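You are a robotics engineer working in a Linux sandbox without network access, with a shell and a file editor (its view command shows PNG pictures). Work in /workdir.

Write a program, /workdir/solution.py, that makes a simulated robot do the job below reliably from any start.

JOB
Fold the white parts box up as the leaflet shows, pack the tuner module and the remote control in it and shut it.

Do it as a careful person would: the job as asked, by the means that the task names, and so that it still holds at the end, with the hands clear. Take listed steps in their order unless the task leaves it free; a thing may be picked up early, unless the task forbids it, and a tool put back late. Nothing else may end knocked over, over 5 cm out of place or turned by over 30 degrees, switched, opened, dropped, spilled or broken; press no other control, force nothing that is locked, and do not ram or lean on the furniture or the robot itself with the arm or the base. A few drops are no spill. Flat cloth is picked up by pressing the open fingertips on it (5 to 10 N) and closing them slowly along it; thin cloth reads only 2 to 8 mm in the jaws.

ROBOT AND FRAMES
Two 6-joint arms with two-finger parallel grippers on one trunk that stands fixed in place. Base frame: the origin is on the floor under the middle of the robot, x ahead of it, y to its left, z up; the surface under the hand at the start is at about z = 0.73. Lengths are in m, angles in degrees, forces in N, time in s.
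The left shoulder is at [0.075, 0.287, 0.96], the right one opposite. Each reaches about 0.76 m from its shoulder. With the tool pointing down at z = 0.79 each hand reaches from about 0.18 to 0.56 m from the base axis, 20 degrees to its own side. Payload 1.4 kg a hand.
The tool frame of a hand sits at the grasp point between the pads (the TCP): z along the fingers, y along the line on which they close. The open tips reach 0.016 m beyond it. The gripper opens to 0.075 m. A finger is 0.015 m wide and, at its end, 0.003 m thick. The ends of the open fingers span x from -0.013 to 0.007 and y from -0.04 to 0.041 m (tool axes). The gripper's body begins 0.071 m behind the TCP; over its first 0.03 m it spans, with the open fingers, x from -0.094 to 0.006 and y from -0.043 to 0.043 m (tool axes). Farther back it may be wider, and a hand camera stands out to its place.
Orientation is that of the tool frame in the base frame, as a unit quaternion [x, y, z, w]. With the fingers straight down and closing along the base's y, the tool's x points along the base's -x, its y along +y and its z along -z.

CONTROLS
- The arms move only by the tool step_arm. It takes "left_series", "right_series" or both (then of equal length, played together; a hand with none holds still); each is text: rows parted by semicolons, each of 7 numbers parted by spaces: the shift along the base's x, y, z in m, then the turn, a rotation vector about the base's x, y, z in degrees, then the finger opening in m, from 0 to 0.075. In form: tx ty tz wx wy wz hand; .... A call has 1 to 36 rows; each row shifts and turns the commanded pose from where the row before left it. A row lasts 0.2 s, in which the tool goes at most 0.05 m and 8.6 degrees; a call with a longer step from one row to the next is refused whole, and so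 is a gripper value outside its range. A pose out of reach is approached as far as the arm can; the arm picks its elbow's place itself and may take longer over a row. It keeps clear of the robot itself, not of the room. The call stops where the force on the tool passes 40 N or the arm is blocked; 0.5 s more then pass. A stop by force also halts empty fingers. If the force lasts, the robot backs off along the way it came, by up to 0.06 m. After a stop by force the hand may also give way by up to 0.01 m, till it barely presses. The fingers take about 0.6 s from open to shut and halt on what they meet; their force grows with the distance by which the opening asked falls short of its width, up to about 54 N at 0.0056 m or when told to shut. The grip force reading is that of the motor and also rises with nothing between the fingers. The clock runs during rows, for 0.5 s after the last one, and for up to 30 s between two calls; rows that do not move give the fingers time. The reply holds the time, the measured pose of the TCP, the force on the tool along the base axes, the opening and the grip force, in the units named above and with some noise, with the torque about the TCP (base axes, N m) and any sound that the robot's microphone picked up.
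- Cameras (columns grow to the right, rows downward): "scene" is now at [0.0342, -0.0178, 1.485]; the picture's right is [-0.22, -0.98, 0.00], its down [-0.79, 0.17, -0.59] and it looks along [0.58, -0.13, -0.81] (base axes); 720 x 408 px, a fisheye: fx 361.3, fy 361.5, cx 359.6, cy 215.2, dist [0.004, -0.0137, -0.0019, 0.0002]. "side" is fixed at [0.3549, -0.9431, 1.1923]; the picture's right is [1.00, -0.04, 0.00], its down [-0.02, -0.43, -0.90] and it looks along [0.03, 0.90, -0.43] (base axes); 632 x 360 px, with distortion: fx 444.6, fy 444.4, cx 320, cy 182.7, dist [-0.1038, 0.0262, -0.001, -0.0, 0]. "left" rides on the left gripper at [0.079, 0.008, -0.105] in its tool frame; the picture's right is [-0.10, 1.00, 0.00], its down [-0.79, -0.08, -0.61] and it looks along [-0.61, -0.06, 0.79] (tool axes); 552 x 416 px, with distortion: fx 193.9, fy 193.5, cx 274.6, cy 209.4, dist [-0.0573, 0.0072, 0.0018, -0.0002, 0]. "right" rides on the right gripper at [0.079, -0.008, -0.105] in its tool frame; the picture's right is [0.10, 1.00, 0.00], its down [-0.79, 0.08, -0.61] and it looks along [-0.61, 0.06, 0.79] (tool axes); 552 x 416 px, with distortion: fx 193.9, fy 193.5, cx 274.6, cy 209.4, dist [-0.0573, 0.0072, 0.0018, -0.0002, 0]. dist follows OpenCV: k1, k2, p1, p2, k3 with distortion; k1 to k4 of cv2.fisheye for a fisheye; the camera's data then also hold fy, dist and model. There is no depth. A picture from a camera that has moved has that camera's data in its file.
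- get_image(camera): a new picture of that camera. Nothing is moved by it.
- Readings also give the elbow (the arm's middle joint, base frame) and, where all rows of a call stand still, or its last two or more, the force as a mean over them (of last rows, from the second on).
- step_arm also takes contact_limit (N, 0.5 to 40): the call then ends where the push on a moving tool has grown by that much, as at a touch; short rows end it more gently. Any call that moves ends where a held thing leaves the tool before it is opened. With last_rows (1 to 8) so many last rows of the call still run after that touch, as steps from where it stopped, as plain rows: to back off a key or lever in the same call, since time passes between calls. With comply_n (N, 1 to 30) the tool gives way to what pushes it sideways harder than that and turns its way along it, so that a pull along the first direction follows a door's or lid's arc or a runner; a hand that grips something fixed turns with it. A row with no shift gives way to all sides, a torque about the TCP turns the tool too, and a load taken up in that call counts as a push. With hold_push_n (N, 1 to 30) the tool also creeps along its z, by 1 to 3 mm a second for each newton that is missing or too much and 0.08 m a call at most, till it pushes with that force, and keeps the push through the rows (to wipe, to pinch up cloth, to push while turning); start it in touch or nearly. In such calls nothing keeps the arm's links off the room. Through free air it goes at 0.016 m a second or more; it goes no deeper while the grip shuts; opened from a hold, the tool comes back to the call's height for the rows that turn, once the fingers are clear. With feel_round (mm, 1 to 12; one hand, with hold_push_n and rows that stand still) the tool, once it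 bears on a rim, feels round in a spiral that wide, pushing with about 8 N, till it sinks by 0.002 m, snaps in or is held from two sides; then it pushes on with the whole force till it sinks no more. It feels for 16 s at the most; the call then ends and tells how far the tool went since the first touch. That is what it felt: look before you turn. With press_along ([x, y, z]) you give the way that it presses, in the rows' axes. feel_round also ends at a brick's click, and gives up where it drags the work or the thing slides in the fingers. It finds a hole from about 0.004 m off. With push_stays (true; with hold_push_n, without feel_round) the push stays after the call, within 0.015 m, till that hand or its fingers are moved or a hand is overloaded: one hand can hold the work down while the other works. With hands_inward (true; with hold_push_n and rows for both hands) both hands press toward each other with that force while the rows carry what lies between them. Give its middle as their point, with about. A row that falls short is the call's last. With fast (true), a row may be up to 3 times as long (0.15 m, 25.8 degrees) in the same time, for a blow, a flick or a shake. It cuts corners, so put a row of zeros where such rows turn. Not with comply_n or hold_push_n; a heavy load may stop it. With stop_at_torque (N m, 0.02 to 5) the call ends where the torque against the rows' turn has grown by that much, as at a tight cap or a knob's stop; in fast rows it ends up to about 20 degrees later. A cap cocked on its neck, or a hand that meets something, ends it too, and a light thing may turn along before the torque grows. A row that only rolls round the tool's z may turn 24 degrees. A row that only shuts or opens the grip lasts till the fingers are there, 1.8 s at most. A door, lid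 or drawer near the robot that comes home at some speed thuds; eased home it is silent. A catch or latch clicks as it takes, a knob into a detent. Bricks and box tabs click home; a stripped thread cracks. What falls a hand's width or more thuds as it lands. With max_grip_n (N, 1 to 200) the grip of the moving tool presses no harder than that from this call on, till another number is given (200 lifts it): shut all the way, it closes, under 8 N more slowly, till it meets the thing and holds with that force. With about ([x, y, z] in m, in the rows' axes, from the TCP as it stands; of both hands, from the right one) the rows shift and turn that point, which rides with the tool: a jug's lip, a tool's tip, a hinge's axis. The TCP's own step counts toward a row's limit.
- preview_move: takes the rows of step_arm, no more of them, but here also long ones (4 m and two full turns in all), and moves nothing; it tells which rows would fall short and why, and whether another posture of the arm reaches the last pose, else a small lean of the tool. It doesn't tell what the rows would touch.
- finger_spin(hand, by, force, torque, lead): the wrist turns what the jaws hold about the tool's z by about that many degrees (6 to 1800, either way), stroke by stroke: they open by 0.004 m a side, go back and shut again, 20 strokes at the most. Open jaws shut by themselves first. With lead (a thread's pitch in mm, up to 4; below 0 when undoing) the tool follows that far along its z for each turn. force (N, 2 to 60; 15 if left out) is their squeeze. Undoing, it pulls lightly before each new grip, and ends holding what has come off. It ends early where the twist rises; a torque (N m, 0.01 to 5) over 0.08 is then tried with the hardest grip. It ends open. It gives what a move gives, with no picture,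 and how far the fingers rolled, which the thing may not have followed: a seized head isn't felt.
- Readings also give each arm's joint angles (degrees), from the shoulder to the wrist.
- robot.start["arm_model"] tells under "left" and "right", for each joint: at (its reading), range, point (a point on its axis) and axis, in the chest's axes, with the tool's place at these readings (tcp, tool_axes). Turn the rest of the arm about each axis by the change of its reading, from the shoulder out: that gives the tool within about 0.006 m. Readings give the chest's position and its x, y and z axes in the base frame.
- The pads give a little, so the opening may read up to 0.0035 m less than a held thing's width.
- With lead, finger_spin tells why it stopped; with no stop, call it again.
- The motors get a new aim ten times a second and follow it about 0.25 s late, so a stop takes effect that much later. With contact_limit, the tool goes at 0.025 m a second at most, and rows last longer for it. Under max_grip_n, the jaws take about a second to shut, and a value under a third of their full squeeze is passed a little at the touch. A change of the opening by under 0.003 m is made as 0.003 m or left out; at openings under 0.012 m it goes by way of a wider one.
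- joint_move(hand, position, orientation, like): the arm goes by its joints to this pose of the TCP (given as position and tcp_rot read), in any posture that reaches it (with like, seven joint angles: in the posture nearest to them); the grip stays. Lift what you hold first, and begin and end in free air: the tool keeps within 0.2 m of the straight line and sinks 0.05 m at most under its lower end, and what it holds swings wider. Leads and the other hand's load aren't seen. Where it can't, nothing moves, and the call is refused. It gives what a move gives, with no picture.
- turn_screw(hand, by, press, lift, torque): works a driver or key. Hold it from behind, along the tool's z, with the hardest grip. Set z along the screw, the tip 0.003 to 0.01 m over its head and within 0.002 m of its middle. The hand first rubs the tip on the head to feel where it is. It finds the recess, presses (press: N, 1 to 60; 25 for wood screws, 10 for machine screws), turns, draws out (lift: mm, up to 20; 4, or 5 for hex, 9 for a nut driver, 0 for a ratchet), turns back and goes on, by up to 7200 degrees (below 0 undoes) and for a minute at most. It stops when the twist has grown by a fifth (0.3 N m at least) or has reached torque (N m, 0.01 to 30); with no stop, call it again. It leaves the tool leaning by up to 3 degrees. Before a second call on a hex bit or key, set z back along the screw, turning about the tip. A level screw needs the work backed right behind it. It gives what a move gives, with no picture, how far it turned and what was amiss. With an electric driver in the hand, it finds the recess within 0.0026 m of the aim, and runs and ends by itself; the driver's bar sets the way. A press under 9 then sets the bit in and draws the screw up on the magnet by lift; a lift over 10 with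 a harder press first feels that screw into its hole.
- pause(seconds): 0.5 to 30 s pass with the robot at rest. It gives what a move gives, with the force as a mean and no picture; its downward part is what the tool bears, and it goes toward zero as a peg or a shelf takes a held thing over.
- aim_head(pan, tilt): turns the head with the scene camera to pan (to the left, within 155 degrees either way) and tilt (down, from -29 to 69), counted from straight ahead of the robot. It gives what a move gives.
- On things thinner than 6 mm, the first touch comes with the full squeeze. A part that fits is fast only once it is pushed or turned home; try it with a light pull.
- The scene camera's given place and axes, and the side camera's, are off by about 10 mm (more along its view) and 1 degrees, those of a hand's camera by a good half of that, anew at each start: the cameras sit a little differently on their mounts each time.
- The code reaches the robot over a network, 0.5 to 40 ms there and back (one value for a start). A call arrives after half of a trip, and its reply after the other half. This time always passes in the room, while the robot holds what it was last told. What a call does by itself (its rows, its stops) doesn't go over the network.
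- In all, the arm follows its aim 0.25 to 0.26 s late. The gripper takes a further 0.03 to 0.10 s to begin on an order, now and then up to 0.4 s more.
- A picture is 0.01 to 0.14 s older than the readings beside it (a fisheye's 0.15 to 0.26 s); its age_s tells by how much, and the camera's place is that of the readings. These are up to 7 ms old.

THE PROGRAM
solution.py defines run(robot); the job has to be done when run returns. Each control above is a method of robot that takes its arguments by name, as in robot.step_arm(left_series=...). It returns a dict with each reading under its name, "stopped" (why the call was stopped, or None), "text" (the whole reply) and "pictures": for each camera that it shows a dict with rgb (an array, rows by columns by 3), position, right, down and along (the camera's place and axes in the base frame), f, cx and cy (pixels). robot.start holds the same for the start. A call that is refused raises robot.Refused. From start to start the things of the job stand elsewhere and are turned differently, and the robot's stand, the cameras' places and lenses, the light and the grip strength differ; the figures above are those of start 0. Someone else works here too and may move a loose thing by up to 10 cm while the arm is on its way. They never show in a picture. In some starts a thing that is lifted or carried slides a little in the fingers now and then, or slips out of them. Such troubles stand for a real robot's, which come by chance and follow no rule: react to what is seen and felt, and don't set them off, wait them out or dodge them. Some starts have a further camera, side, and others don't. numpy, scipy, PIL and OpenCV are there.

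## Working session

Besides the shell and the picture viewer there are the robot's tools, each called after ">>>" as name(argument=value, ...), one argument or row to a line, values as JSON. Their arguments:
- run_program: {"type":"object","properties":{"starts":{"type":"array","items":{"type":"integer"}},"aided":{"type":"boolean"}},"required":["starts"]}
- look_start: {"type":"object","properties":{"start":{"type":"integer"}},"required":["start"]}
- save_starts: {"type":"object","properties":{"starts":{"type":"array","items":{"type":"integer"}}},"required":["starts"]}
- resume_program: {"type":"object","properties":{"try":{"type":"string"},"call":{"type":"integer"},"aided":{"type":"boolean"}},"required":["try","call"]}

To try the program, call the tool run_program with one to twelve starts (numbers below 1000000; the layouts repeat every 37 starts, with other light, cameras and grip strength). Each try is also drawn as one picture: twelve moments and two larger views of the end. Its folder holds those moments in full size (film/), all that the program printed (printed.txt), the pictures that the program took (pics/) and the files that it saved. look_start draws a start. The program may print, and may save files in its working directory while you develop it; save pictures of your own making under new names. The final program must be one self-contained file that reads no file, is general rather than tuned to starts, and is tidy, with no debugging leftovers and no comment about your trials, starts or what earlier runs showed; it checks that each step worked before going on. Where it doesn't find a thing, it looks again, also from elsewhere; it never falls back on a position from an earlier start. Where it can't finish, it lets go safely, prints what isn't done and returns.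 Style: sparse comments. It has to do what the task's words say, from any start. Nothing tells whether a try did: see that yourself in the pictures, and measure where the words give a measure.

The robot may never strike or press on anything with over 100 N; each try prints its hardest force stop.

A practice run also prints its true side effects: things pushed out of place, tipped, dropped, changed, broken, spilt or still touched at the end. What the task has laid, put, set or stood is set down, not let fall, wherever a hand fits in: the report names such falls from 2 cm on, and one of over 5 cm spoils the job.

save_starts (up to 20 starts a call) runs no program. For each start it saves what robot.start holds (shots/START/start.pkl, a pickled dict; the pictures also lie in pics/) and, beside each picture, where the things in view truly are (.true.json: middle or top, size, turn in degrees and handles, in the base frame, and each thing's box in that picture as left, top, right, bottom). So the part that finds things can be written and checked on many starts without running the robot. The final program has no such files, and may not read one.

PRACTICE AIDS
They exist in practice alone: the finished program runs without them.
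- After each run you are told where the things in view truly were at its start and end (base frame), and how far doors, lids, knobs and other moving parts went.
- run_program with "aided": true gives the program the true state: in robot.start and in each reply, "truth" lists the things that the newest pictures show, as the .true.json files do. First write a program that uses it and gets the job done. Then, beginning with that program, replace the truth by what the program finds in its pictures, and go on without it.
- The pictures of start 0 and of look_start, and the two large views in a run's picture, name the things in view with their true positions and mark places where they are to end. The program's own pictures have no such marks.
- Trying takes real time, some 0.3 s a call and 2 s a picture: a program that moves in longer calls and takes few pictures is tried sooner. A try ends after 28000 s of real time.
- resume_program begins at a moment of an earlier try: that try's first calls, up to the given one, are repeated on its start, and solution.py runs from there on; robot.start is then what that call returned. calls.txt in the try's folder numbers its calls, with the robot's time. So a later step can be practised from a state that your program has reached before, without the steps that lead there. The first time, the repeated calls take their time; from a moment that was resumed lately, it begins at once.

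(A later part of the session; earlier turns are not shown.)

```bash
cd /workdir && cat src/f_fold.py src/g_walls.py
```

```text
# ---------------------------------------------------------------- folding with one hand

class Edge:
    """A panel with a free edge: its crease's middle, the way out from there, its width, places to take it."""

    def __init__(self, middle, out, width, places):
        self.middle, self.out, self.width, self.places = vec(*middle, 0), out, width, places
        self.along = np.cross(Z, out)


EDGES = {'top': Edge((0, -129.6), -Y, 63.4, (0, -15, 15)), 'flap': Edge((0, 262.6), Y, 49.6, (0, -40, 40)),
         'right side': Edge((96.5, 0), X, 58.2, (0, -45, 45)), 'left side': Edge((-96.5, 0), -X, 58.2, (0, -45, 45)),
         'right wing': Edge((92, 213), X, 50.1, (0, -10, 10)), 'left wing': Edge((-92, 213), -X, 50.1, (0, -10, 10))}
BENDS = {'side': (55, 90), 'wing': (55, 90), 'top': (10, 17), 'flap': (42, 55)}
LEAN = 45.0
KEPT = 0.49, 0.6
CREEP = 0.025


def pinching(box, edge, key, inset, lean=-2.5, opening=OPEN, push=0.0, torque=0.0, height=CARD, squeeze=0.0):
    """One fingertip on the parent panel, so far inside the crease, with the hand leaning inward."""
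    place, side, pitch = key
    along = box.way(*edge.along)
    camera = azimuth(along * side)
    R = rot(-along * lean) @ attitude(camera, camera, pitch)
    tip = TIP + (6 * np.sign(pitch), -np.sign(R[:, 1] @ box.way(*edge.out)) * opening / 2, 0)
    spot = box.point(*(edge.middle + edge.along * place - edge.out * inset + Z * height))
    return Way(spot, R, tip, opening - squeeze, -Z * push, -along * torque)


def plan_fold(rig, box, name):
    edge, card, options = EDGES[name], box.standing(family(name)), []
    states = [(12, -2.5, OPEN, 22, -500), (12, 25, 60, 19, 250), (15, LEAN, 60, 19, 250), (25, LEAN, 20, 19, 250)]
    for hand, *key in itertools.product(HANDS, edge.places, (1, -1), (-25, -12, 0, 12, 25)):
        ways = [pinching(box, edge, key, *state) for state in states[:2 if name == 'top' else 4]]
        options.append(Option(rig, hand, key, ways, card, abs(key[2]) / 33 + abs(key[0]) / 66, ways[1:]))
    return best(options)


def angle_of(box, name):
    return box.angles[name] + box.angles['inner'] * (name == 'top') + box.angles['back'] * (name == 'lid')


def expect_fold(rig, name, angle, sigma):
    if name == 'top':
        rig.belief.expect('top', angle / 2, 3)
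        rig.belief.expect('inner', angle / 2, sigma)
    else:
        rig.belief.expect(name, angle, sigma)
    rig.belief.doubt(SLOTS['box'], (4, 4, 1.5))


def inset_for(edge, angle):
    return min(69 - edge.width * cos(angle) - CARD * sin(angle), 0.85 * edge.width)


def dwell(angle, top, aim):
    """How long to hold a crease at the top angle for it to creep to its aim, rather too briefly."""
    left = angle + 4 if angle > 0.42 * top else max(min(top * KEPT[1], top - 25), angle)
    return float(np.clip((aim - left) / ((top - left) * CREEP), 0, 2 if top < aim + 10 else 12))


def pinch(rig, hand, name, key, aim, most):
    """Pins the parent panel with one finger and bends the panel up with the other."""
    box, edge = rig.box, EDGES[name]
    angle, width = angle_of(box, name), edge.width
    inset = inset_for(edge, angle)

    def way(*state, **more):
        return pinching(box, edge, key, inset, *state, **more)

    def opening(lean, angle):
        if angle < 90 + lean:
            return inset * cos(lean) + width * cos(angle - lean) + 1.5
        return (inset * sin(angle) + CARD) / sin(angle - lean)

    def carried(lean):
        """The panel's angle while its edge sticks to the outer pad."""
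        return lean + np.degrees(np.arcsin(min((width * sin(angle) + inset * sin(lean)) / width, 1))) - 0.001

    first, torque = (-2.5, -500) if angle < 8 else (0, 0)
    slides = carried(most) > most + 50
    if slides:
        top = min(aim / KEPT[1], 90 + most + np.degrees(np.arcsin(inset * cos(most) / width)), 165)
        end = opening(most, top)
    else:
        top, end = carried(most), opening(most, carried(most)) - 4
    wait = dwell(angle, top, aim) if most < LEAN else 0
    bite = 7 if angle < 8 else 5
    rows = [way(first, height=z) for z in (5, 3, 2)]
    rows += [way(first, OPEN, 22 * t, torque * t) for t in np.linspace(0.2, 1, 5)]
    rig.play({hand: rows}, max_grip_n=16 if angle < 25 else 13)
    rows = [way(first, opening(0, carried(0)), 22, torque, squeeze=bite)] * 2
    for lean in np.linspace(first, most, int((most - first) / 7) + 2)[1:]:
        span = max(opening(lean, carried(lean)), end)
        rows.append(way(lean, span, 20, 250, squeeze=min(bite + 2, span - end + 5 * (not slides))))
    if slides:
        rows += [way(most, g, 20, 250, squeeze=min(bite, g - end)) for g in np.linspace(span, end, 8)[1:]]
    rows += [rows[-1]] * (1 + int(wait * 5))
    back = [(most, end + 10, 16), (most, end + 22, 13), (most - 7, end + 35, 11), (most - 14, end + 48, 9), (most - 21, OPEN, 7)]
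    rows += [way(lean, min(g, OPEN), push) for lean, g, push in back]
    rows += through(rows[-1], way(12, OPEN, 3), way(5, height=6))
    if rig.attempt({hand: rows})[0]:
        here = rig.arms[hand].way.at(rows[0].tip * (1, rig.arms[hand].width / rows[0].opening, 1))
        rig.play({hand: [here.but(opening=g, tip=here.tip * (1, g / here.opening, 1)) for g in np.linspace(here.opening + 10, OPEN, 4)]})
    rig.go(hand, way(height=14), way(height=70), way(height=75).moved(box.way(*edge.out) * -40 * (top > 110)), max_grip_n=200)
    note(rig, hand, 'pinch from %.0f inset %.0f top %.0f end %.0f wait %.1f' % (angle, inset, top, end, wait))  #D
    expect_fold(rig, name, min(max(min(top - 17, top * KEPT[0]), angle) + wait * (top - angle) * CREEP, aim), 12)


def fold(rig, name, worker):
    """Bends a panel, pinch by pinch, till it stays at its least angle."""
    edge, hand, key, (least, aim) = EDGES[name], worker.hand, worker.key, BENDS[name.split()[-1]]

    def hover(height):
        return pinching(rig.box, edge, key, inset_for(edge, angle_of(rig.box, name)), height=height)
    rig.park(other(hand))
    rig.approach(hand, hover(75))
    for _ in range(9):
        if angle_of(rig.box, name) >= least:
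            return
        rig.go(hand, hover(70), hover(14))
        rig.look(hand)
        rig.go(hand, hover(8))
        pinch(rig, hand, name, key, aim, LEAN if aim > 30 else 28)
        rig.look(hand)


# ---------------------------------------------------------------- folding with two hands

STIFF = 0.014
HOLDS = {'side': [(-55, y) for y in (0, -50, 50)] + [(x, y) for y in (-100, 100, -160, 160) for x in (-50, 0)],
         'wing': [(x, y) for y in (240, 195, 150, 100) for x in (-60, 0)]}
CREASING = {'side': (149, 14), 'wing': (166, 0)}


def pressing(box, name, key, angle, off=0.0, load=0.0, weight=0.0):
    """Shut fingers against a panel at this angle: on its edge while it is low, then on its outer face."""
    edge, (place, camera, lean, pitch) = EDGES[name], key
    out, along = box.way(*edge.out), box.way(*edge.along)
    R = rot(along * lean) @ rot(out * pitch) @ attitude(azimuth(-out) + camera)
    up, inward = out * cos(angle) + Z * sin(angle), Z * cos(angle) - out * sin(angle)
    rim = box.point(*(edge.middle + edge.along * place + Z * CARD / 2)) + up * edge.width - inward * (CARD / 2 + off)
    shank = max(angle, 90 - lean)
    spot = rim - (out * cos(shank) + Z * sin(shank)) * 11
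    tip = TIP + np.clip(3 * (R.T @ (inward if angle > 90 else -out)), -1, 1) * (6, 3, 0)
    spring = STIFF * np.ptp(PANELS[name][3] @ edge.along[:2]) * (12 + 0.47 * angle) / (edge.width - 11)
    return Way(spot, R, tip, 0.0, inward * load * spring - (Z + out * 0.15) * weight)


def plan_press(rig, box, name):
    edge, card, workers, kind = EDGES[name], box.standing(family(name)), [], name.split()[-1]
    top, weight = CREASING[kind]
    for hand, *key in itertools.product(HANDS, edge.places, range(-135, 181, 45), (-10, 5), (0, -25, 25)):
        ways = [pressing(box, name, key, *state) for state in ((55, 12), (110, 0, 1), (top, 0, 1, weight))]
        cost = 0.2 * (key[2] < 0) + abs(key[3]) / 60 + abs(key[0]) / 300 + 0.4 * (abs(key[1]) > 90)
        workers.append(Option(rig, hand, key, ways, card, cost))
    swept = np.concatenate([box.folded({name: angle}).standing() for angle in (90, 130, top)])
    return with_holder(rig, box, workers, [(x * (edge.out[0] or 1), y, CARD) for x, y in HOLDS[kind]], swept)


def press_over(rig, name, worker, holder):
    """Pushes a panel over and holds it down till its crease has set, while the other hand holds the box."""
    hand, key, (top, weight) = worker.hand, worker.key, CREASING[name.split()[-1]]

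    def way(*state):
        return pressing(rig.box, name, key, *state)
    rig.park(hand)
    hold(rig, holder)
    rig.approach(hand, way(rig.box.angles[name], 14).moved(Z * 45))
    angle = rig.box.angles[name]
    rows = through(rig.arms[hand].way, way(angle, 14).moved(Z * 12), way(angle, 12), way(angle))
    rows += [way(a, 0, min((a - angle) / 30, 1)) for a in np.linspace(angle, top - 9, 11)[1:]]
    rig.play({hand: rows + line(rows[-1], way(top, 0, 1, weight), 5)})
    rig.call('pause', seconds=7)
    note(rig, hand, 'pressed')  #D
    rows = line(rig.arms[hand].way, way(top - 12, 0, 0.8), 5)
    rows += [way(a, 0, 0.8 * max(a - 100, 0) / (top - 112)) for a in np.linspace(top - 12, 75, 9)[1:]]
    rig.play({hand: rows + through(rows[-1], way(75, 5).moved(Z * 45))})
    note(rig, hand, 'up')  #D
    rig.belief.expect(name, 0.595 * top, 8)
    for child in family(name)[1:]:
        rig.belief.expect(child, -11, 4)
    rig.look(hand)
    rig.park(hand)
    release(rig, holder.hand)


# The least angle at which an ear has to stay, and how far it is bent for that.
EARS = {'front': (78, 150), 'back': (88, 167)}


def corner(ear):
    return (1 if 'right' in ear else -1), (1 if 'back' in ear else -1)


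def sweeping(box, ear, key, angle, slack=14.0, height=24.0, out=0.0, push=0.0):
    """One finger against an ear at this angle, the other outside the ear's side wall."""
    (s, t), (side, pitch, lean, twist) = corner(ear), key
    R = rot(box.way(0, s) * lean) @ attitude(azimuth(box.way(0, -t * side)) + twist, azimuth(box.way(0, t)), pitch)
    opening, normal = 6 + slack + 42 * sin(angle), vec(s * cos(angle), t * sin(angle), 0)
    tip = TIP + (6 * side, -np.sign(R[:, 1] @ box.way(s, 0)) * (opening / 2 + 3 * (angle < 90)), 0)
    spot = vec(s * (98 + out - 42 * sin(angle)), t * (68.3 + 42 * cos(angle)), height) + normal * CARD / 2
    return Way(box.point(*spot), R, tip, opening, box.way(*-normal * push))


def cracking(box, ear, key, angle, height=14.0, out=0.0, push=0.0):
    """The outer pad against the ear. Pushed any higher, the side wall tips in and the ear jams on the floor."""
    way = sweeping(box, ear, key, angle, 0, height, out, push).moved(box.way(0, corner(ear)[1] * 6 * cos(angle)))
    return way.but(opening=45.0, tip=vec(way.tip[0], -np.sign(way.tip[1]) * 22.5, way.tip[2]))


def plan_ear(rig, box, ear):
    card, workers = box.standing(family(PANELS[ear][0])), []
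    slants = [(1, -12, 12), (-1, 30, 12)] + [(*slant, lean) for slant in ((1, 0), (1, 15), (1, 30), (-1, 41)) for lean in (3, 12)]
    for hand, (side, pitch, lean), twist in itertools.product(HANDS, slants, (0, -20, 20)):
        key = side, pitch, lean, twist
        ways = [cracking(box, ear, key, 0, out=25), cracking(box, ear, key, 60), sweeping(box, ear, key, 90, push=2),
                sweeping(box, ear, key, 160, 0)]
        cost = abs(pitch - (8 if side > 0 else 35)) / 60 + 0.4 * (side < 0) + abs(lean - 6) / 50 + abs(twist) / 50
        workers.append(Option(rig, hand, key, ways, card, cost))
    return with_holder(rig, box, workers, [(0, -corner(ear)[1] * y, CARD) for y in (50, 100, 150)], box.standing())


def right_wall(rig, hand, ear, key):
    """Pushes a side wall in till its ears stand on the floor. The crease's friction keeps it there."""
    (s, t), box = corner(ear), rig.box
    R = sweeping(box, ear, key, 90).R
    tip = TIP + (6 * key[0], np.sign(R[:, 1] @ box.way(s, 0)) * 20, 0)

    def way(out, height, push=0.0):
        return Way(box.point(s * (98 + out), t * 30, height), R, tip, 40.0, box.way(-s * push, 0))
    rig.go(hand, way(22, 85), way(22, 60), way(20, 42), way(10, 42, 1), way(3, 42, 2), way(0, 42, 3), way(-1, 42, 3.5))
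    note(rig, hand, 'nudged')  #D
    rig.go(hand, way(0, 42, 1.5), way(3, 42), way(14, 42), way(14, 85))
    note(rig, hand, 'left')  #D
    rig.belief.expect(PANELS[ear][0], 89, 3)


def fold_ear(rig, ear, worker, holder):
    """Sweeps an ear round and squeezes it against its side wall, while the other hand holds the box."""
    hand, key, wall, (least, top) = worker.hand, worker.key, PANELS[ear][0], EARS[ear.split()[1]]

    def way(*state, **more):
        return sweeping(rig.box, ear, key, *state, **more)

    def astride(angle, *state):
        return cracking(rig.box, ear, key, angle, *state)
    rig.park(hand)
    hold(rig, holder)
    rig.approach(hand, astride(0, 85, -25))
    for k in range(4):
        angle = rig.box.angles[ear]
        if k and angle >= least:
            break
        if angle < 30:
            above = astride(angle, 85, 25)
            rig.play({hand: line(rig.arms[hand].way, above) + line(above, astride(angle, 8, 20), 5)
                      + [astride(angle, 7, 10)] + [astride(a, 7 + a / 5, 0, 2) for a in np.linspace(angle, 70, 8)]})
            note(rig, hand, 'cracked')  #D
            rig.go(hand, astride(45, 20), astride(35, 24, 8), astride(35, 85, 8))
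        out, start = 24 * np.tan(np.radians(key[2])), np.clip(angle - 35, 0, 45)
        rows = line(rig.arms[hand].way, way(start, 0, 85, 10)) + line(way(start, 0, 85, 10), way(start, 0, 14, 10), 5)
        rows += [way(a, min(a / 6, 8), 12 + a / 10, push=2) for a in np.linspace(start, 120, 10)]
        rows += [way(120 + (top - 120) * t, 8 * (1 - t), out=out * t, push=2 * (1 - t)) for t in np.linspace(0.2, 1, 5)]
        rig.play({hand: rows + [rows[-1]] * 2})
        note(rig, hand, 'top')  #D
        rig.call('pause', seconds=8)
        rows = [way(a, 3 + (top - a) / 10, out=out) for a in np.linspace(top, 60, 9)]
        above = way(55, 16, 85, out)
        rig.play({hand: rows + through(rows[-1], above, above.moved(rig.box.way(corner(ear)[0] * -35, 0)))})
        note(rig, hand, 'up')  #D
        rig.belief.expect(ear, 0.58 * top, 12)
        rig.belief.expect(wall, 83, 5)
        rig.look(hand)
    if min(rig.box.angles[name] for name in family(wall)) > 60:
        right_wall(rig, hand, ear, key)
    rig.park(hand)
    release(rig, holder.hand)


def nudging(box, panel, key, y, lean, opening=0.0, push=0.0, ahead=0.0, facing=1):
    """The leading fingertip on a panel's outer face, at this y of the flat blank, the hand leaning outward."""
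    (place, side, pitch), k, inward = key, NAMES.index(panel), box.way(0, facing)
    camera = azimuth(box.way(side, 0))
    R = rot(np.cross(inward, Z) * lean) @ attitude(camera, camera, pitch)
    tip = TIP + (6 * np.sign(pitch), np.sign(R[:, 1] @ inward) * (opening / 2 + 1.5), 0)
    return Way(box.on(k, vec(place, y, 0)), R, tip, opening, box.R[k, :, 2] * push + inward * ahead)


NUDGES = list(itertools.product((0, -20, 20), (1, -1), (-25, -12, 0, 12, 25)))


def rolling(box, key, front, roll, reach, *state):
    return nudging(box.folded({'front': front, 'top': roll / 2, 'inner': roll / 2}), 'inner', key, -136.4 - reach, *state)


def plan_roll(rig, box):
    states = [(0, 12, 70, 40), (15, 27, 46, 40, 0, 3), (90, 40, 42, 22, 70, 3), (90, 100, 38, 18, 62, 4, 1),
              (90, 180, 42, 0, 10, 0, 4)]
    card = box.standing(family('front') + ['right front ear', 'left front ear'])
    swept = np.concatenate([box.folded({'front': 90, 'top': a, 'inner': a}).standing() for a in (20, 45)])
    workers = [Option(rig, hand, key, [rolling(box, key, *state) for state in states], card, abs(key[0]) / 100 + abs(key[2]) / 60)
               for hand in HANDS for key in NUDGES]
    return with_holder(rig, box, workers, [(x, y, CARD) for y in (35, 20, 50) for x in (0, -40, 40)], swept)


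def between(*states, count):
    """States that run evenly from each of these to the next."""
    return [state for a, b in zip(states, states[1:]) for state in np.linspace(a, b, count + 1)[1:]]


def rock_home(rig, hand, astride):
    """The tabs jam on the floor under a plain squeeze. Rocking the grip walks them to their slots."""
    def rocked(lean):
        return astride.but(R=rot(rig.box.way(lean, 0)) @ astride.R, opening=0.0, force=-Z * 4)
    rig.heard = ''
    rig.play({hand: [rocked(0)] * 4}, max_grip_n=25)
    for k in range(12):
        lean = 9 if rig.arms[hand].width > 15 else 7
        rig.go(hand, rocked(lean), rocked(-lean), rocked(0), max_grip_n=25 if k < 7 else 40)
        note(rig, hand, 'rocked')  #D
        if 'click' in rig.heard:
            break
    rig.go(hand, rocked(-6), rocked(0))
    free = astride.but(opening=30.0)
    rig.play({hand: [free] * 3 + line(free, free.moved(Z * 70), 4)}, max_grip_n=200)
    note(rig, hand, 'open')  #D
    return 'click' in rig.heard


def roll_front(rig, worker, holder):
    """Raises the front wall, rolls its top over the ears and squeezes the inner wall home."""
    hand, key = worker.hand, worker.key

    def way(*state):
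        return rolling(rig.box, key, *state)

    def entry():
        box = rig.box
        spot = way(box.angles['front'], angle_of(box, 'top'), 56, 40).moved(box.way(0, -14, -12))
        return spot.moved(Z * max(TABLE + 6 - spot.p[2], 0))
    rig.park(hand)
    hold(rig, holder)
    rig.approach(hand, entry().moved(rig.box.way(0, -15, 60)))
    rig.go(hand, entry().moved(rig.box.way(0, -8, 10)), entry())
    note(rig, hand, 'entry')  #D
    front, roll = rig.box.angles['front'], angle_of(rig.box, 'top')
    states = [(front, roll, 52, 40, 0, 0, 0), (max(front, 15), roll + 15, 48, 40, 0, 2, 0),
              (max(front, 45), roll + 22, 47, 35, 0, 2, 0), (max(front, 70), roll + 24, 46, 28, 35, 2, 0),
              (88, roll + 26, 46, 22, 70, 2.3, 0), (88, max(75, roll + 30), 44, 20, 72, 4, -1),
              (89, max(100, roll + 35), 44, 18, 66, 4.5, 0), (90, 122, 45, 12, 51, 4.5, 2), (90, 141, 44, 7, 38, 3, 3),
              (90, 153, 43, 3, 29, 1.5, 3), (90, 166, 41, 0, 18, 0, 2)]
    rig.go(hand, entry().moved(rig.box.way(0, 14)))
    rig.play({hand: [way(*state) for state in between(*states, count=5)]})
    note(rig, hand, 'rolled')  #D
    if not rock_home(rig, hand, way(90, 180, 42, 0, 10).at(TIP)):
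        rig.belief.expect('front', 55, 20)
        expect_fold(rig, 'top', 100, 20)
        raise Trouble('the tabs of the front wall did not click home')
    for name, angle in (('front', 90), ('top', 82), ('inner', 98), ('right side', 89), ('left side', 89),
                        ('right front ear', 90), ('left front ear', 90)):
        rig.belief.expect(name, angle, 1)
    rig.park(hand)
    release(rig, holder.hand)
```

```bash
cd /workdir && cat src/i_lid.py src/j_place.py src/z_debug.py; cat /tmp/p.py; cat tools/build.py tools/log.sh
```

```text
# ---------------------------------------------------------------- the lid

FLOOR = [(x, y, CARD) for y in (10, -10, 30, -28) for x in (0, -35, 35)]


def back_push(angle):
    """The force at the back wall's top that holds it at this angle."""
    return STIFF * 193 * (12 + 0.47 * angle) / 58


def lifting(box, key, back, lid, opening=0.0, off=0.0, load=0.0):
    """A wing between the fingers."""
    (wing, slant, side, _), box = key, box.folded({'back': back, 'lid': lid})
    k, wall, s = NAMES.index(wing), NAMES.index('back'), corner(wing)[0]
    z = box.R[k] @ (-s * cos(slant), -sin(slant), 0)
    x = box.R[k] @ (-s * sin(slant), cos(slant), 0) * side
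    spot, force = box.on(k, vec(s * 117, 215 - slant / 2, CARD / 2)) - z * off, box.R[wall, :, 2] * load * back_push(back)
    torque = np.cross(box.on(wall, vec(s * 92, 129.7, 0)) - spot, force)
    return Way(spot, np.c_[x, np.cross(z, x), z], TIP, opening, force, torque)


def plan_lift(rig, box):
    workers, card = [], box.standing(family('back'))
    for hand, *key in itertools.product(HANDS, ('right wing', 'left wing'), (15, 35, 50), (1, -1), (78, 68, 58)):
        top = key[3]
        states = [(0, 0, 30, 50), (10, top - 10), (top + 5, -5, 0, 0, 1), (36, top - 36, 30, 70)]
        option = Option(rig, hand, key, [lifting(box, key, *state) for state in states], card, (78 - top) / 30)
        option.limit(Option(rig, hand, key, [lifting(box, key, 0, 0, 30)], box.standing([key[0]])).margin)
        workers.append(option)
    return with_holder(rig, box, workers, FLOOR, box.folded({'back': 83}).standing())


def lift_lid(rig, worker, holder):
    """Works both creases of the lid by one wing, till a finger can get under it."""
    hand, key, top = worker.hand, worker.key, worker.key[3]

    def way(*state):
        return lifting(rig.box, key, *state)
    rig.park(hand)
    hold(rig, holder)
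    rig.approach(hand, way(rig.box.angles['back'], rig.box.angles['lid'], 30, 70))
    first = rig.box.angles['back'], rig.box.angles['lid'], 0, 0, 0
    bent, upright, last = (10, top - 10, 0, 0, 0), (top + 5, -5, 0, 0, 1), (36, top - 36, 0, 0, 0)
    rig.go(hand, way(*first[:2], 30, 35), way(*first[:2], 30))
    rig.play({hand: [way(*first)] * 3 + [way(*state) for state in between(first, bent, count=10)] + [way(*bent)] * 15})
    note(rig, hand, 'bent')  #D
    rig.play({hand: [way(*state) for state in between(bent, upright, count=12)]})
    note(rig, hand, 'upright')  #D
    rig.call('pause', seconds=5)
    free = way(*last[:2], 30)
    rig.play({hand: [way(*state) for state in between(upright, last, count=8)] + [free] * 3 + line(free, way(*last[:2], 30, 70), 4)})
    note(rig, hand, 'let go')  #D
    rig.belief.doubt(SLOTS['box'], (3, 3, 1.5))
    rig.belief.expect('back', top * 0.21, 4)
    rig.belief.expect('lid', top * 0.2, 7)
    rig.look(hand)
    rig.park(hand)
    release(rig, holder.hand)


def raising(box, key, back, lid, load=0.0, off=0.0, most=70):
    """Shut fingers behind the back wall's top, the hand low enough to stay under the lid."""
    lean = np.clip(120 - back - lid, 40, most)
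    way = nudging(box.folded({'back': back, 'lid': lid}), 'back', key, 126, lean, 0.0, load * back_push(back), facing=-1)
    return way.moved(box.way(0, off, off / 4 + (70 - most) * 3))


def plan_raise(rig, box):
    states = [(20, 15, 0, 160, 40), (20, 15, 0, 130), (20, 15), (60, 15, 1), (90, 15, 1.4)]
    workers = [Option(rig, hand, key, [raising(box, key, *state) for state in states], [], abs(key[0]) / 100 + abs(key[2]) / 60)
               for hand in HANDS for key in NUDGES]
    return with_holder(rig, box, workers, FLOOR, box.folded({'back': 90, 'lid': 22}).standing())


def raise_back(rig, worker, holder):
    """Holds the back wall upright till its crease has set."""
    hand, key = worker.hand, worker.key

    def way(*state):
        return raising(rig.box, key, *state)
    rig.park(hand)
    hold(rig, holder)
    rig.approach(hand, way(rig.box.angles['back'], rig.box.angles['lid'], 0, 160, 40))
    back, lid = rig.box.angles['back'], rig.box.angles['lid']
    rig.go(hand, *(way(back, lid, 0, off) for off in (130, 60, 30, 15, 6)))
    note(rig, hand, 'under')  #D
    rig.play({hand: [way(*state) for state in between((back, lid, 0), (back + 15, lid, 1), (75, lid, 1), (90, lid, 1.4), count=5)]})
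    note(rig, hand, 'raised')  #D
    rig.call('pause', seconds=15)
    rig.play({hand: [way(*state) for state in between((90, lid, 1.4, 0), (48, lid, 0, 0), (48, lid, 0, 110), count=8)]})
    note(rig, hand, 'away')  #D
    rig.belief.doubt(SLOTS['box'], (3, 3, 1.5))
    rig.belief.expect('back', 46, 4)
    rig.belief.expect('lid', lid + 5, 7)
    rig.look(hand)
    release(rig, holder.hand)


def shutting(box, key, back, lid, ahead=0.0, torque=0.0):
    """A fingertip on the lid that pushes forward with a given force, and down as hard as this torque takes."""
    lean, reach = np.interp(back + lid, (70, 125, 150), (50, 28, 18)), np.interp(lid, (25, 55), (47, 50))
    way = nudging(box.folded({'back': back, 'lid': lid}), 'lid', key, 129.7 + reach, lean, facing=-1)
    return way.but(force=box.way(0, -ahead, -max((torque / reach - ahead * cos(lid)) / max(sin(lid), 0.7), 0)))


def stopping(box, key, off=0.0, push=0.0):
    """Shut fingers at the outside of the front wall."""
    return nudging(box, 'front', key, -119, 32, 0.0, push).moved(box.way(0, -off))


def tucking(box, key, lid, flap, load=0.0, off=0.0):
    """The side of a finger against the flap's edge, pushing it toward the lid's crease."""
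    box = box.folded({'back': 90, 'lid': lid, 'flap': flap})
    way = nudging(box, 'flap', key, 312, np.interp(flap, (60, 108), (0, 17)))
    push = load * STIFF * 175 * (12 + 0.47 * flap) / (133 * 49.6 * sin(flap))
    return way.but(tip=vec(-4, way.tip[1] * 3.8, -2), force=(box.point(0, 71.5, 70) - way.p) * push).moved(box.way(0, -off))


def closing(box, key, lid, push=0.0):
    """The hand that tucked the flap, now on the lid's front."""
    return nudging(box.folded({'back': 90, 'lid': lid}), 'lid', key, 240, 20, 0.0, push)


def felt_lid(box, arm):
    """The lid's angle, from where a fingertip lies on it."""
    _, y, z = (arm.here().p - box.origin) @ box.axes
    return azimuth((z - 59.7, 71.5 - y)) + np.degrees(CARD / 2 / np.hypot(z - 59.7, 71.5 - y))


def plan_lid(rig, box):
    states = [(48, 15), (88, 35, 2, 70), (90, 58, 3, 200), (90, 78, 4, 700)]
    found = [(-np.inf, -9, None, None)]
    for hand in HANDS:
        workers = [Option(rig, hand, key, [shutting(box, key, *state) for state in states], [], abs(key[2]) / 60)
                   for key in NUDGES if key[0] == 0]
        helpers = [Option(rig, other(hand), key, [stopping(box, key), tucking(box, key, 58, 50, 0, 30),
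                                                  tucking(box, key, 58, 110, 1), closing(box, key, 90, 10)], [], abs(key[2]) / 60)
                   for key in NUDGES if key[0] == 0]
        found.append(best_pair(workers, helpers))
    return max(found, key=lambda f: f[0])[1:]


def shut_lid(rig, worker, second):
    """One hand brings the lid over, close to its crease, so that the back wall is up before the wings come down.
    The other keeps the box from sliding, and then tucks in the flap, whose spring is what holds the lid shut."""
    hand, helper, key = worker.hand, second.hand, second.key

    def entry(off):
        return shutting(rig.box, worker.key, rig.box.angles['back'], rig.box.angles['lid']).moved(rig.box.way(0, off, off / 4))
    rig.approach(helper, stopping(rig.box, key, 15).moved(Z * 50))
    rig.go(helper, stopping(rig.box, key, 10), stopping(rig.box, key, 3), stopping(rig.box, key))
    rig.approach(hand, entry(100))
    rig.go(hand, entry(40), entry(20), entry(10), entry(3))
    box, back, lid = rig.box, rig.box.angles['back'], rig.box.angles['lid']
    states = between((back, lid, 0, 0), (max(back, 70), max(lid, 27), 1, 45), (88, max(lid, 35), 1.8, 70),
                     (90, max(lid, 48), 2, 105), (90, 58, 1.8, 125), (90, 58, 0.8, 110), count=6)
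    rig.play({hand: [shutting(box, worker.key, *state) for state in states],
              helper: [stopping(box, key, 0, state[2] * 0.5) for state in states]})
    note(rig, hand, 'over', fmt([felt_lid(box, rig.arms[hand])]))  #D
    rig.belief.expect('back', 62, 5)
    rig.belief.expect('lid', 40, 12)
    if felt_lid(box, rig.arms[hand]) < 45:
        raise Trouble('the wings did not go into the box')
    flap = box.angles['flap']
    rig.go(helper, stopping(box, key, 8), stopping(box, key, 55).moved(Z * 15), tucking(box, key, 58, flap, 0, 35),
           tucking(box, key, 58, flap, 0, 15), tucking(box, key, 58, flap, 0, 5))
    note(rig, helper, 'ready')  #D
    states = [(58, flap, 0), (58, flap + 12, 0.7), (58, 85, 1), (57, 110, 1.15), (58, 110, 1.15)]
    for a, b in zip(states, states[1:]):
        rig.play({helper: [tucking(box, key, *state) for state in between(a, b, count=6)],
                  hand: [shutting(box, worker.key, 90, lid, 0.8 + 2 * load, 110 + 70 * load) for lid, _, load in between(a, b, count=6)]})
        note(rig, helper, fmt(b)); note(rig, hand, '')  #D
    for state in (64, 3.7, 350), (70, 4, 500), (76, 4, 650):
        rig.play({hand: line(rig.arms[hand].way, shutting(box, worker.key, 90, *state), 5)})
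        note(rig, hand, fmt(state), fmt([felt_lid(box, rig.arms[hand])])); note(rig, helper, '')  #D
    free = tucking(box, key, 58, 110, 0, 20).moved(Z * 5)
    rig.play({helper: line(rig.arms[helper].way, free, 6), hand: line(rig.arms[hand].way, shutting(box, worker.key, 90, 80, 1.5, 220), 6)})
    note(rig, hand, 'tucked', fmt([felt_lid(box, rig.arms[hand])]))  #D
    rig.belief.expect('flap', 62, 8)
    if felt_lid(box, rig.arms[hand]) < 75:
        raise Trouble('the flap did not go into the box')
    rig.go(helper, free.moved(box.way(0, -10, 50)), closing(box, key, 65), closing(box, key, 74))
    rig.play({helper: [closing(box, key, lid) for lid in np.linspace(76, 90, 8)],
              hand: line(rig.arms[hand].way, shutting(box, worker.key, 90, 88, 2, 200), 8)})
    for push in (1, 2, 3, 4.5, 6, 8):
        if felt_lid(box, rig.arms[helper]) < 90.5:
            rig.go(helper, closing(box, key, 92, push))
    note(rig, helper, 'shut', fmt([felt_lid(box, rig.arms[helper])]))  #D
    rig.call('pause', seconds=15)
    release(rig, hand)
    release(rig, helper)
    note(rig, helper, 'both off')  #D
    for name, angle, sigma in (('back', 88, 2), ('lid', 88, 10), ('flap', 86, 2), ('right back ear', 92, 2), ('left back ear', 92, 2)):
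        rig.belief.expect(name, angle, sigma)
    rig.park(hand)
    rig.park(helper)
    rig.call('pause', seconds=5)
    rig.look(helper)


# ---------------------------------------------------------------- moving the box

def gripping(box, key, opening, off=0.0):
    """A side wall between the fingers."""
    wall, place, side, pitch = key[:4]
    edge = EDGES[wall]
    along = box.way(*edge.along)
    camera = azimuth(along * side)
    R = rot(along * (90 - box.angles[wall])) @ attitude(camera, camera, pitch)
    spot = box.on(NAMES.index(wall), edge.middle + edge.along * place + edge.out * 34 + Z * CARD / 2)
    return Way(spot - R[:, 2] * off, R, TIP, opening)


def place_of(box):
    return vec(*box.origin[:2], box.yaw)


def toward(box, goal, share):
    return Shape(*(place_of(box) + share * np.subtract(goal, place_of(box))), box.angles)


def standing_sides(box):
    return [wall for wall in ('right side', 'left side') if box.angles[wall] > 45]


def shift(rig, goal):
    """Slides the box toward a place by one of its side walls."""
    box, options = rig.box, []
    for wall, share in itertools.product(standing_sides(box), (1, 0.6, 0.3)):
        middle, last = toward(box, goal, share / 2), toward(box, goal, share)
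        cards = [shape.standing([wall]) for shape in (box, last)]
        for hand, *key in itertools.product(HANDS, [wall], (0, -25, 25), (1, -1), (0, -20, 20, 35), [share]):
            ways = [gripping(box, key, 34, off) for off in (0, 55)]
            option = Option(rig, hand, key, ways, cards[0], 2.5 * (1 - share) + abs(key[1]) / 100 + abs(key[3]) / 100)
            if option.margin > 0:
                option.limit(Option(rig, hand, key, [gripping(last, key, 34, off) for off in (0, 55)], cards[1]).margin,
                             Option(rig, hand, key, [gripping(middle, key, 3)], []).margin, 0.6)
            options.append(option)
    margin, option = best(options)
    hand, key, share = option.hand, option.key, option.key[4]
    note(rig, None, 'SHIFT', fmt(place_of(box)), '->', fmt(goal), hand, key, round(margin, 2))  #D
    if margin < 0:
        raise Trouble('the box cannot be taken by a wall')
    rig.park(other(hand))
    rig.approach(hand, gripping(box, key, 34, 55))
    box = rig.box
    rig.go(hand, gripping(box, key, 34, 35), gripping(box, key, 34))
    change = share * (goal - place_of(box))
    count = int(max(norm(change[:2]) / 12, abs(change[2]) / 3)) + 3
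    last, rows = toward(box, goal, share), [gripping(toward(box, goal, t), key, 0.0) for t in np.linspace(0, share, count)]
    rig.belief.x[SLOTS['box']] = place_of(last)
    rig.belief.doubt(SLOTS['box'], (5, 5, 3))
    rig.play({hand: rows[:1] * 5 + rows + rows[-1:]}, max_grip_n=25)
    note(rig, hand, 'shifted')  #D
    free = gripping(last, key, 30)
    rig.play({hand: [free] * 3 + line(free, gripping(last, key, 30, 65), 4)}, max_grip_n=200)
    rig.look(hand)


def drag(rig, goal):
    """Draws the flat blank toward a place under a fingertip, which slips by about a third."""
    box = rig.box
    move = vec(*goal[:2], TABLE) - box.origin
    way = move / norm(move)
    move = way * min(norm(move), 60)
    spot = (*(box.axes.T @ -move)[:2] / 2, CARD)
    options = [option for hand in HANDS for option in holders(rig, box, hand, [spot], [], 10)]
    for option in options:
        option.limit(Option(rig, option.hand, (), [holding(box, option.key, 10).moved(move * 1.5)], []).margin)
    margin, option = best(options)
    hand = option.hand
    note(rig, None, 'DRAG', fmt(place_of(box)), '->', fmt(goal), hand, option.key[1:], round(margin, 2))  #D
    if margin < 0:
        raise Trouble('the box is out of reach')
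    rig.park(other(hand))
    hold(rig, option, 10)
    pull = rig.arms[hand].way.but(force=way * 4 - Z * 10)
    rig.belief.x[SLOTS['box']] += move
    rig.belief.doubt(SLOTS['box'], (15, 15, 3))
    rig.play({hand: line(rig.arms[hand].way, pull, 4) + line(pull, pull.moved(move * 1.5), 16)})
    release(rig, hand)
    rig.look(hand)


def places(rig, box):
    """Where the box can be slid to, those first that suit the arms best. Its own place counts for more."""
    side, edge, here = -1 if cos(box.yaw) > 0 else 1, rig.table.edge, tuple(place_of(box))

    def cost(place):
        x, y, yaw = place
        off = norm(((x - 398) / 35, (y * side + 5) / 60, wrap(yaw - 90 - side * 89) / 9))
        return off + max(edge + 100 - x, 0) / 45 - 0.8 * (place == here)

    def room(shape):
        return rig.table.room(shape.cloud()[::3]).min()

    yaws = [box.yaw + wrap(90 + side * (89 + turn) - box.yaw) for turn in range(-21, 15, 7)] if standing_sides(box) else [box.yaw]
    now = room(box)
    for place in sorted([here, *itertools.product(range(353, 500, 15), np.arange(-205, 220, 25) * side, yaws)], key=cost):
        if place == here or place[0] > edge + 55 and room(toward(box, place, 1)) > 22 and all(
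                room(toward(box, place, share)) > min(now - 3, 10) for share in (0.15, 0.4, 0.7)):
            yield place


def choose_place(rig, steps):
    """A place where all these steps are within easy reach, or else the first of them."""
    box = rig.box
    here, free = tuple(place_of(box)), list(itertools.islice(places(rig, box), 120))

    @functools.cache
    def ease(place, k):
        shape = Shape(*place, box.angles).folded({name: angle for step in steps[:k] for name, angle in step.usual.items()})
        return steps[k].plan(rig, shape)[0] / steps[k].need * (2.5 if place == here else 1)

    for count, bar, tries in ((len(steps), 1, 40), (2, 1, 60), (1, 1, 120), (1, 0.2, 120)):
        order = list(range(len(steps)))[:count]
        for place in free[:tries] + [here]:
            failed = next((k for k in order if ease(place, k) < bar), None)
            if failed is None:
                return None if place == here else place
            order.sort(key=lambda k: k != failed)
    raise Trouble(f'there is no place where the hands can {steps[0].name}')


def arrange(rig, steps, eager):
    """The options for the first of these steps, once the box stands where they can be done."""
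    for _ in range(4):
        margin, *options = steps[0].plan(rig, rig.box)
        goal = choose_place(rig, steps) if eager or margin < 0.3 * steps[0].need else None
        if goal is None:
            break
        for _ in range(3):
            off = goal - place_of(rig.box)
            if norm(off[:2]) > 8 or abs(off[2]) > 2.5 or not _:
                (shift if standing_sides(rig.box) else drag)(rig, goal)
        eager = False
    margin, *options = steps[0].plan(rig, rig.box) if goal else (margin, *options)
    if margin < 0:
        raise Trouble(f'the hands do not reach to {steps[0].name}')
    note(rig, None, '==', steps[0].name, *[(o.hand, *(fmt(np.ravel(k)) if not isinstance(k, str) else k for k in o.key)) for o in options], '%.2f' % margin, 'at', fmt(place_of(rig.box)))  #D
    return options


# ================================================================ debugging
import os, pickle, sys, time
np.set_printoptions(precision=1, suppress=True, linewidth=200)
TRUE = {'front wall': 'front', 'wall top': 'top', 'inner wall': 'inner', 'back wall': 'back', 'lid flap': 'flap',
        'right lid wing': 'right wing', 'left lid wing': 'left wing'}
class D: calls = 0; angles = {}; pose = None; things = {}; shown = {}; cheat = True; tilt = 0; t0 = time.time(); z = 0
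def short(n): return ''.join(w[0].upper() for w in n.split()[:-1]) + n.split()[-1]
def fmt(v, d=0): return ' '.join('%.*f' % (d, x) for x in v)
def take(reply):
    for t in reply.get('truth') or []:
        n = t['name'][16:]; n = TRUE.get(n, n)
        if t['name'] == 'white parts box': D.pose = vec(t['centre'][0] * 1000, t['centre'][1] * 1000, t['yaw']); D.tilt = t['tilt']; D.z = t['centre'][2] * 1000 - 731
        elif t['name'].startswith('white parts box') and 'now' in t: D.angles[n] = t['now']
        else: D.things[t['name']] = t
def note(rig, hand, *words):
    out = [D.calls, *words]
    if hand:
        a = rig.arms[hand]; b = rig.box; w = a.here(); J = jacobian(hand, a.q, a.way.tip)[:3]; W = 1 / (FRICTION * STIFFNESS + 30)
        F = np.linalg.lstsq(np.r_[J.T * W[:, None], np.eye(3) / 20], np.r_[STIFFNESS * (inverse(hand, *a.command) - a.q) * W, ZERO], rcond=None)[0]
        out += ['|', hand[0], 'tip', fmt((w.p - b.origin) @ b.axes), 'err', fmt((w.p - a.way.p) @ b.axes), 'F', fmt(F @ b.axes), 'g %.1f' % a.width]
        if rig.arms[other(hand)].way.force.any() and rig.reply[other(hand) + '_force'][2] < 9: out += ['HOLD', rig.reply[other(hand) + '_force'][2]]
    ch = {n: v for n, v in D.angles.items() if abs(v - D.shown.get(n, 0)) > 1.5}; D.shown.update(ch)
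    out += ['|', *('%s %.0f' % (short(n), v) for n, v in ch.items())]
    if D.pose is not None:
        d = D.pose - D.shown.get('pose', D.pose); d[2] = wrap(d[2])
        if abs(d).max() > 2 or D.tilt > 1.5: out += ['| box moved', fmt(d), 'tilt %.0f' % D.tilt]
        if abs(d).max() > 2 or 'pose' not in D.shown: D.shown['pose'] = D.pose
    print(' '.join(map(str, out)).replace('np.float64', '').replace("'", ''))
def save(rig):
    os.makedirs('st', exist_ok=True)
    if rig.table and not os.path.exists('table.pkl'): pickle.dump(rig.table, open('table.pkl', 'wb'))
    pickle.dump(({'lying': rig.table.things if rig.table else [], **{k: v for k, v in vars(rig).items() if k not in ('robot', 'reply', 'table')}}, {k: v for k, v in vars(D).items() if k[0] != '_'}), open('st/%d.pkl' % D.calls, 'wb'))
_call, _attempt, _rest, _glance, _picture = Rig.call, Rig.attempt, Rig.rest, Rig.glance, Rig.picture
def call(rig, control, **kw):
    r = _call(rig, control, **kw); D.calls += 1; take(r)
    extra = [l[:170] for l in r['text'].split('\n') if 'left_position' in r and not l.startswith(('left_', 'right_', 'time', 'chest', 'head', 'left joints', 'right joints', 'stops so far'))]
    if extra: print('  ', D.calls, '>>', extra, [fmt(r[h + '_force']) for h in HANDS] if r['stopped'] else '')
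    return r
def attempt(rig, *a, **k): r = _attempt(rig, *a, **k); save(rig); return r
def rest(rig, hand): _rest(rig, hand); save(rig)
def picture(rig, name):
    cam = _picture(rig, name); c = copy.copy(cam); del c.red, c.blue, c.grey, c.light, c.warmth
    pickle.dump(dict(cam=c, name=name, q={h: a.q for h, a in rig.arms.items()}, width={h: a.width for h, a in rig.arms.items()}, belief=rig.belief, balls=rig.blockers(name), angles=dict(D.angles), pose=D.pose, things=D.things), open('p_%03d_%s.pkl' % (D.calls, name), 'wb'))
    D.last = cam; return cam
def cheat(rig, sigma=2):
    B = rig.belief; i = np.arange(18, 21); B.P[i], B.P[:, i] = 0, 0; B.x[i] = D.pose; B.P[i, i] = np.square([sigma, sigma, sigma / 3])
    for n, v in D.angles.items(): B.expect(n, v, 2 if v > 2 else 0.3)
def glance(rig, shot, *a, **kw):
    name = shot[0]; found = _glance(rig, shot, *a, **kw)
    if D.pose is None: return found
    d = rig.belief.x[18:21] - D.pose; d[2] = wrap(d[2]); A = rig.box.angles
    bad = {short(n): '%.0f/%.0f' % (A[n], v) for n, v in D.angles.items() if abs(A[n] - v) > 5.5 and n not in ('top', 'inner')}
    if abs(A['top'] + A['inner'] - D.angles.get('top', 0) - D.angles.get('inner', 0)) > 6: bad['roll'] = '%.0f+%.0f' % (A['top'], A['inner'])
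    if not found or bad or abs(d[:2]).max() > 12 or abs(d[2]) > 4 or name == 'scene':
        print('  ', D.calls, 'VISION', name, found, '%.2f' % rig.belief.share, fmt(d, 1), bad)
    return found
def note_thing(rig, th, name, found):
    T = D.things.get(th.name)
    if T and th.p is not None:
        e = (th.p - vec(*T['centre']) * 1000) @ rot(Z * (T['yaw'] + 90))
        print('  ', D.calls, 'SEEN', th.name[:6], name, found, '%.2f' % th.score, 'at', fmt(th.p[:2]), 'err', fmt(e[:2]), '%.0f' % (wrap(2 * (th.yaw - T['yaw'] - 90)) / 2), 'z %.0f tilt %.0f' % (T['centre'][2] * 1000 - 738, T['tilt']))
    else: print('  ', D.calls, 'SEEN', th.name[:6], name, found, '%.2f' % th.score)
Rig.call, Rig.attempt, Rig.rest, Rig.glance, Rig.picture
def call(rig, control, **kw):
    r = _call(rig, control, **kw); D.calls += 1; take(r)
    extra = [l[:170] for l in r['text'].split('\n') if 'left_position' in r and not l.startswith(('left_', 'right_', 'time', 'chest', 'head', 'left joints', 'right joints', 'stops so far'))]
    if extra: print('  ', D.calls, '>>', extra, [fmt(r[h + '_force']) for h in HANDS] if r['stopped'] else '')
    return r
def attempt(rig, *a, **k): r = _attempt(rig, *a, **k); save(rig); return r
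def rest(rig, hand): _rest(rig, hand); save(rig)
def picture(rig, name):
    cam = _picture(rig, name); c = copy.copy(cam); del c.red, c.blue, c.grey, c.light, c.warmth
    pickle.dump(dict(cam=c, name=name, q={h: a.q for h, a in rig.arms.items()}, width={h: a.width for h, a in rig.arms.items()}, belief=rig.belief, balls=rig.blockers(name), angles=dict(D.angles), pose=D.pose, things=D.things), open('p_%03d_%s.pkl' % (D.calls, name), 'wb'))
    D.last = cam; return cam
def cheat(rig, sigma=2):
    B = rig.belief; i = np.arange(18, 21); B.P[i], B.P[:, i] = 0, 0; B.x[i] = D.pose; B.P[i, i] = np.square([sigma, sigma, sigma / 3])
    for n, v in D.angles.items(): B.expect(n, v, 2 if v > 2 else 0.3)
def glance(rig, name, **kw):
    before = copy.deepcopy((rig.belief.x, rig.belief.P)); found = _glance(rig, name, **kw)
    if D.pose is None: return found
    d = rig.belief.x[18:21] - D.pose; d[2] = wrap(d[2]); A = rig.box.angles
    fresh = [TRUE.get(t['name'][16:], t['name'][16:]) for t in rig.reply.get('truth') or []]
    bad = {short(n): '%.0f/%.0f' % (A[n], v) for n, v in D.angles.items() if abs(A[n] - v) > 4 and n not in ('top', 'inner')}
    if abs(A['top'] + A['inner'] - D.angles.get('top', 0) - D.angles.get('inner', 0)) > 5: bad['roll'] = '%.0f+%.0f' % (A['top'], A['inner'])
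    if not found or bad or abs(d[:2]).max() > 9 or abs(d[2]) > 4:
        print('  ', D.calls, 'VISION', name, found, '%.2f' % rig.belief.share, fmt(d, 1), bad)
        if D.cheat:
            rig.belief.x, rig.belief.P = before; cheat(rig); q = rig.arms[name].q if name in HANDS else None
            rig.belief.update(name, D.last, q, rig.blockers(name)); found = True
            for arm in rig.arms.values():
                if not arm.way.force.any(): arm.way = arm.here()
    return found
Rig.call, Rig.attempt, Rig.rest, Rig.glance, Rig.picture = call, attempt, rest, glance, picture
class Loader(pickle.Unpickler):
    def find_class(self, module, name): return globals()[name] if name in ('Belief', 'Arm', 'Way', 'Camera', 'Option', 'Thing', 'Shape', 'Table', 'TopView') else super().find_class(module, name)
def load(f): return Loader(open(f, 'rb')).load()
def begin(robot, state=None):
    sys.stdout = open('log.txt', 'w', buffering=1)
    import types; sys.modules.setdefault(Rig.__module__, types.SimpleNamespace(**globals()))
    if not state:
        take(robot.start); return Rig(robot)
    rig = Rig.__new__(Rig); rig.carrying = None; rig.heard = ''; a, d = load('/workdir/runs/%s/st/%d.pkl' % state); vars(rig).update(a)
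    rig.table = load('/workdir/runs/%s/table.pkl' % state[0]); rig.table.things = rig.lying; del rig.lying
    for k, v in d.items(): setattr(D, k, v)
    rig.robot, rig.reply = robot, robot.start; take(robot.start)
    for arm in rig.arms.values(): arm.read(robot.start)
    return rig

def overlay(cam, shape, balls, scale=2):
    e = Outline(cam, shape, balls, (180, 570)); off, found = e.measure(cam, 2); im = cv2.resize(cam.rgb[..., ::-1], None, fx=scale, fy=scale, interpolation=cv2.INTER_CUBIC).copy()
    for p, o, f in zip(e.at, off, found): cv2.circle(im, tuple(np.round((p + 0.5) * scale - 0.5).astype(int).tolist()), 1, (0, 200, 0) if f and abs(o) < 1.2 else (255, 100, 0) if f else (0, 0, 255), -1)
    return im

def carry_on(robot, state, name, stop=None):
    rig = begin(robot, state); going = False
    try:
        for g, group in enumerate(stages(rig.first, rig.things)):
            for k, st in enumerate(group):
                going |= name in st.name
                if going:
                    perform(rig, group[k:], k == 0 and g > 0)
                    if stop and stop in st.name: return
    except Trouble as e: print('STOPPED', e); let_go(rig)
    note(rig, None, 'END', {short(n): v for n, v in D.angles.items()})
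def offline(run, call):
    rig = Rig.__new__(Rig); a, d = load('/workdir/runs/%s/st/%d.pkl' % (run, call)); vars(rig).update(a)
    rig.table = load('/workdir/runs/%s/table.pkl' % run); rig.table.things = rig.lying
    for k, v in d.items(): setattr(D, k, v)
    return rig
import sys; sys.path.insert(0,'/workdir/dev')
from lib import *
import glob,time
from multiprocessing import Pool
def one(d):
    P=load(sorted(glob.glob(d+'/p_*scene.pkl'))[0]); cam=P['cam']; cam.develop(); B=P['belief']; t=time.time()
    rig=Rig.__new__(Rig); a,_=load(d+'/st/1.pkl'); vars(rig).update(a); rig.belief=B; rig.failed=set()
    for arm in rig.arms.values(): arm.belief=B
    B.update('scene',cam,None,P['balls'],ANYWHERE); c=B.camera('scene',cam,None)
    things=[Thing('tuner module',70,False,-19),Thing('remote control',120,True,32)]
    rig.table=Table(c,B.shape(),P['balls'])
    for th in things: th.seek(c,B.shape(),P['balls'],rig.table.edge,vec(450,0,TABLE),680); rig.table.single_out(th)
    first = max(HANDS, key=lambda side: plan_fold(rig, rig.box, side + ' side')[1].worth)
    out=[d[14:],'e%.0f'%rig.table.edge,fmt(place_of(rig.box)),first]
    for g,group in enumerate(stages(first,things)):
        out.append('|')
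        for k,st in enumerate(group):
            m=st.plan(rig,rig.box)[0]
            if (k==0 and g) or m<0.3*st.need:
                try: goal=choose_place(rig,group[k:])
                except Trouble as e: out.append('NOPLACE'); goal=None
                if goal: B.x[18:21]=goal; out.append('['+fmt(goal)+']'); m=st.plan(rig,rig.box)[0]
            out.append('%.1f'%m)
            if not st.usual:
                th=st.subject[0]; rig.table.things.remove(th); m,o=plan_pack(rig,rig.box,th); out.append('(%.1f t%d h%d)'%(m,o.key[1],o.key[6]))
                if m<0.15: m,o,gl=plan_fetch(rig,rig.box,th); out.append('F(%.1f %s %s)'%(m,o.key,gl.key))
            for n,v in st.usual.items(): B.expect(n,v,1)
    return ' '.join(out)+' %.0fs'%(time.time()-t)
if __name__=='__main__':
    with Pool(2) as p:
        for r in p.imap(one,sorted(glob.glob('runs/060_*'))): print(r,flush=True)
import sys,glob,re
# build.py [experiment.py] : debug build; build.py final : strips the lines marked #D
src=''.join(open(f).read() for f in sorted(glob.glob('/workdir/src/[a-y]*_*.py')))
if sys.argv[1:]==['final']:
    open('/workdir/solution.py','w').write(''.join(l for l in src.splitlines(True) if not l.rstrip().endswith('#D')))
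else:
    dbg=open('/workdir/src/z_debug.py').read() if glob.glob('/workdir/src/z_debug.py') else ''
    open('/workdir/dev/lib.py','w').write(src+dbg)
    if sys.argv[1:]!=['lib']: open('/workdir/solution.py','w').write(src+dbg+''.join(open(f).read() for f in sys.argv[1:]))
#!/bin/bash
d=$(ls -d /workdir/runs/* | tail -1); echo $d; cat $d/log.txt | cut -c1-${1:-220}
```

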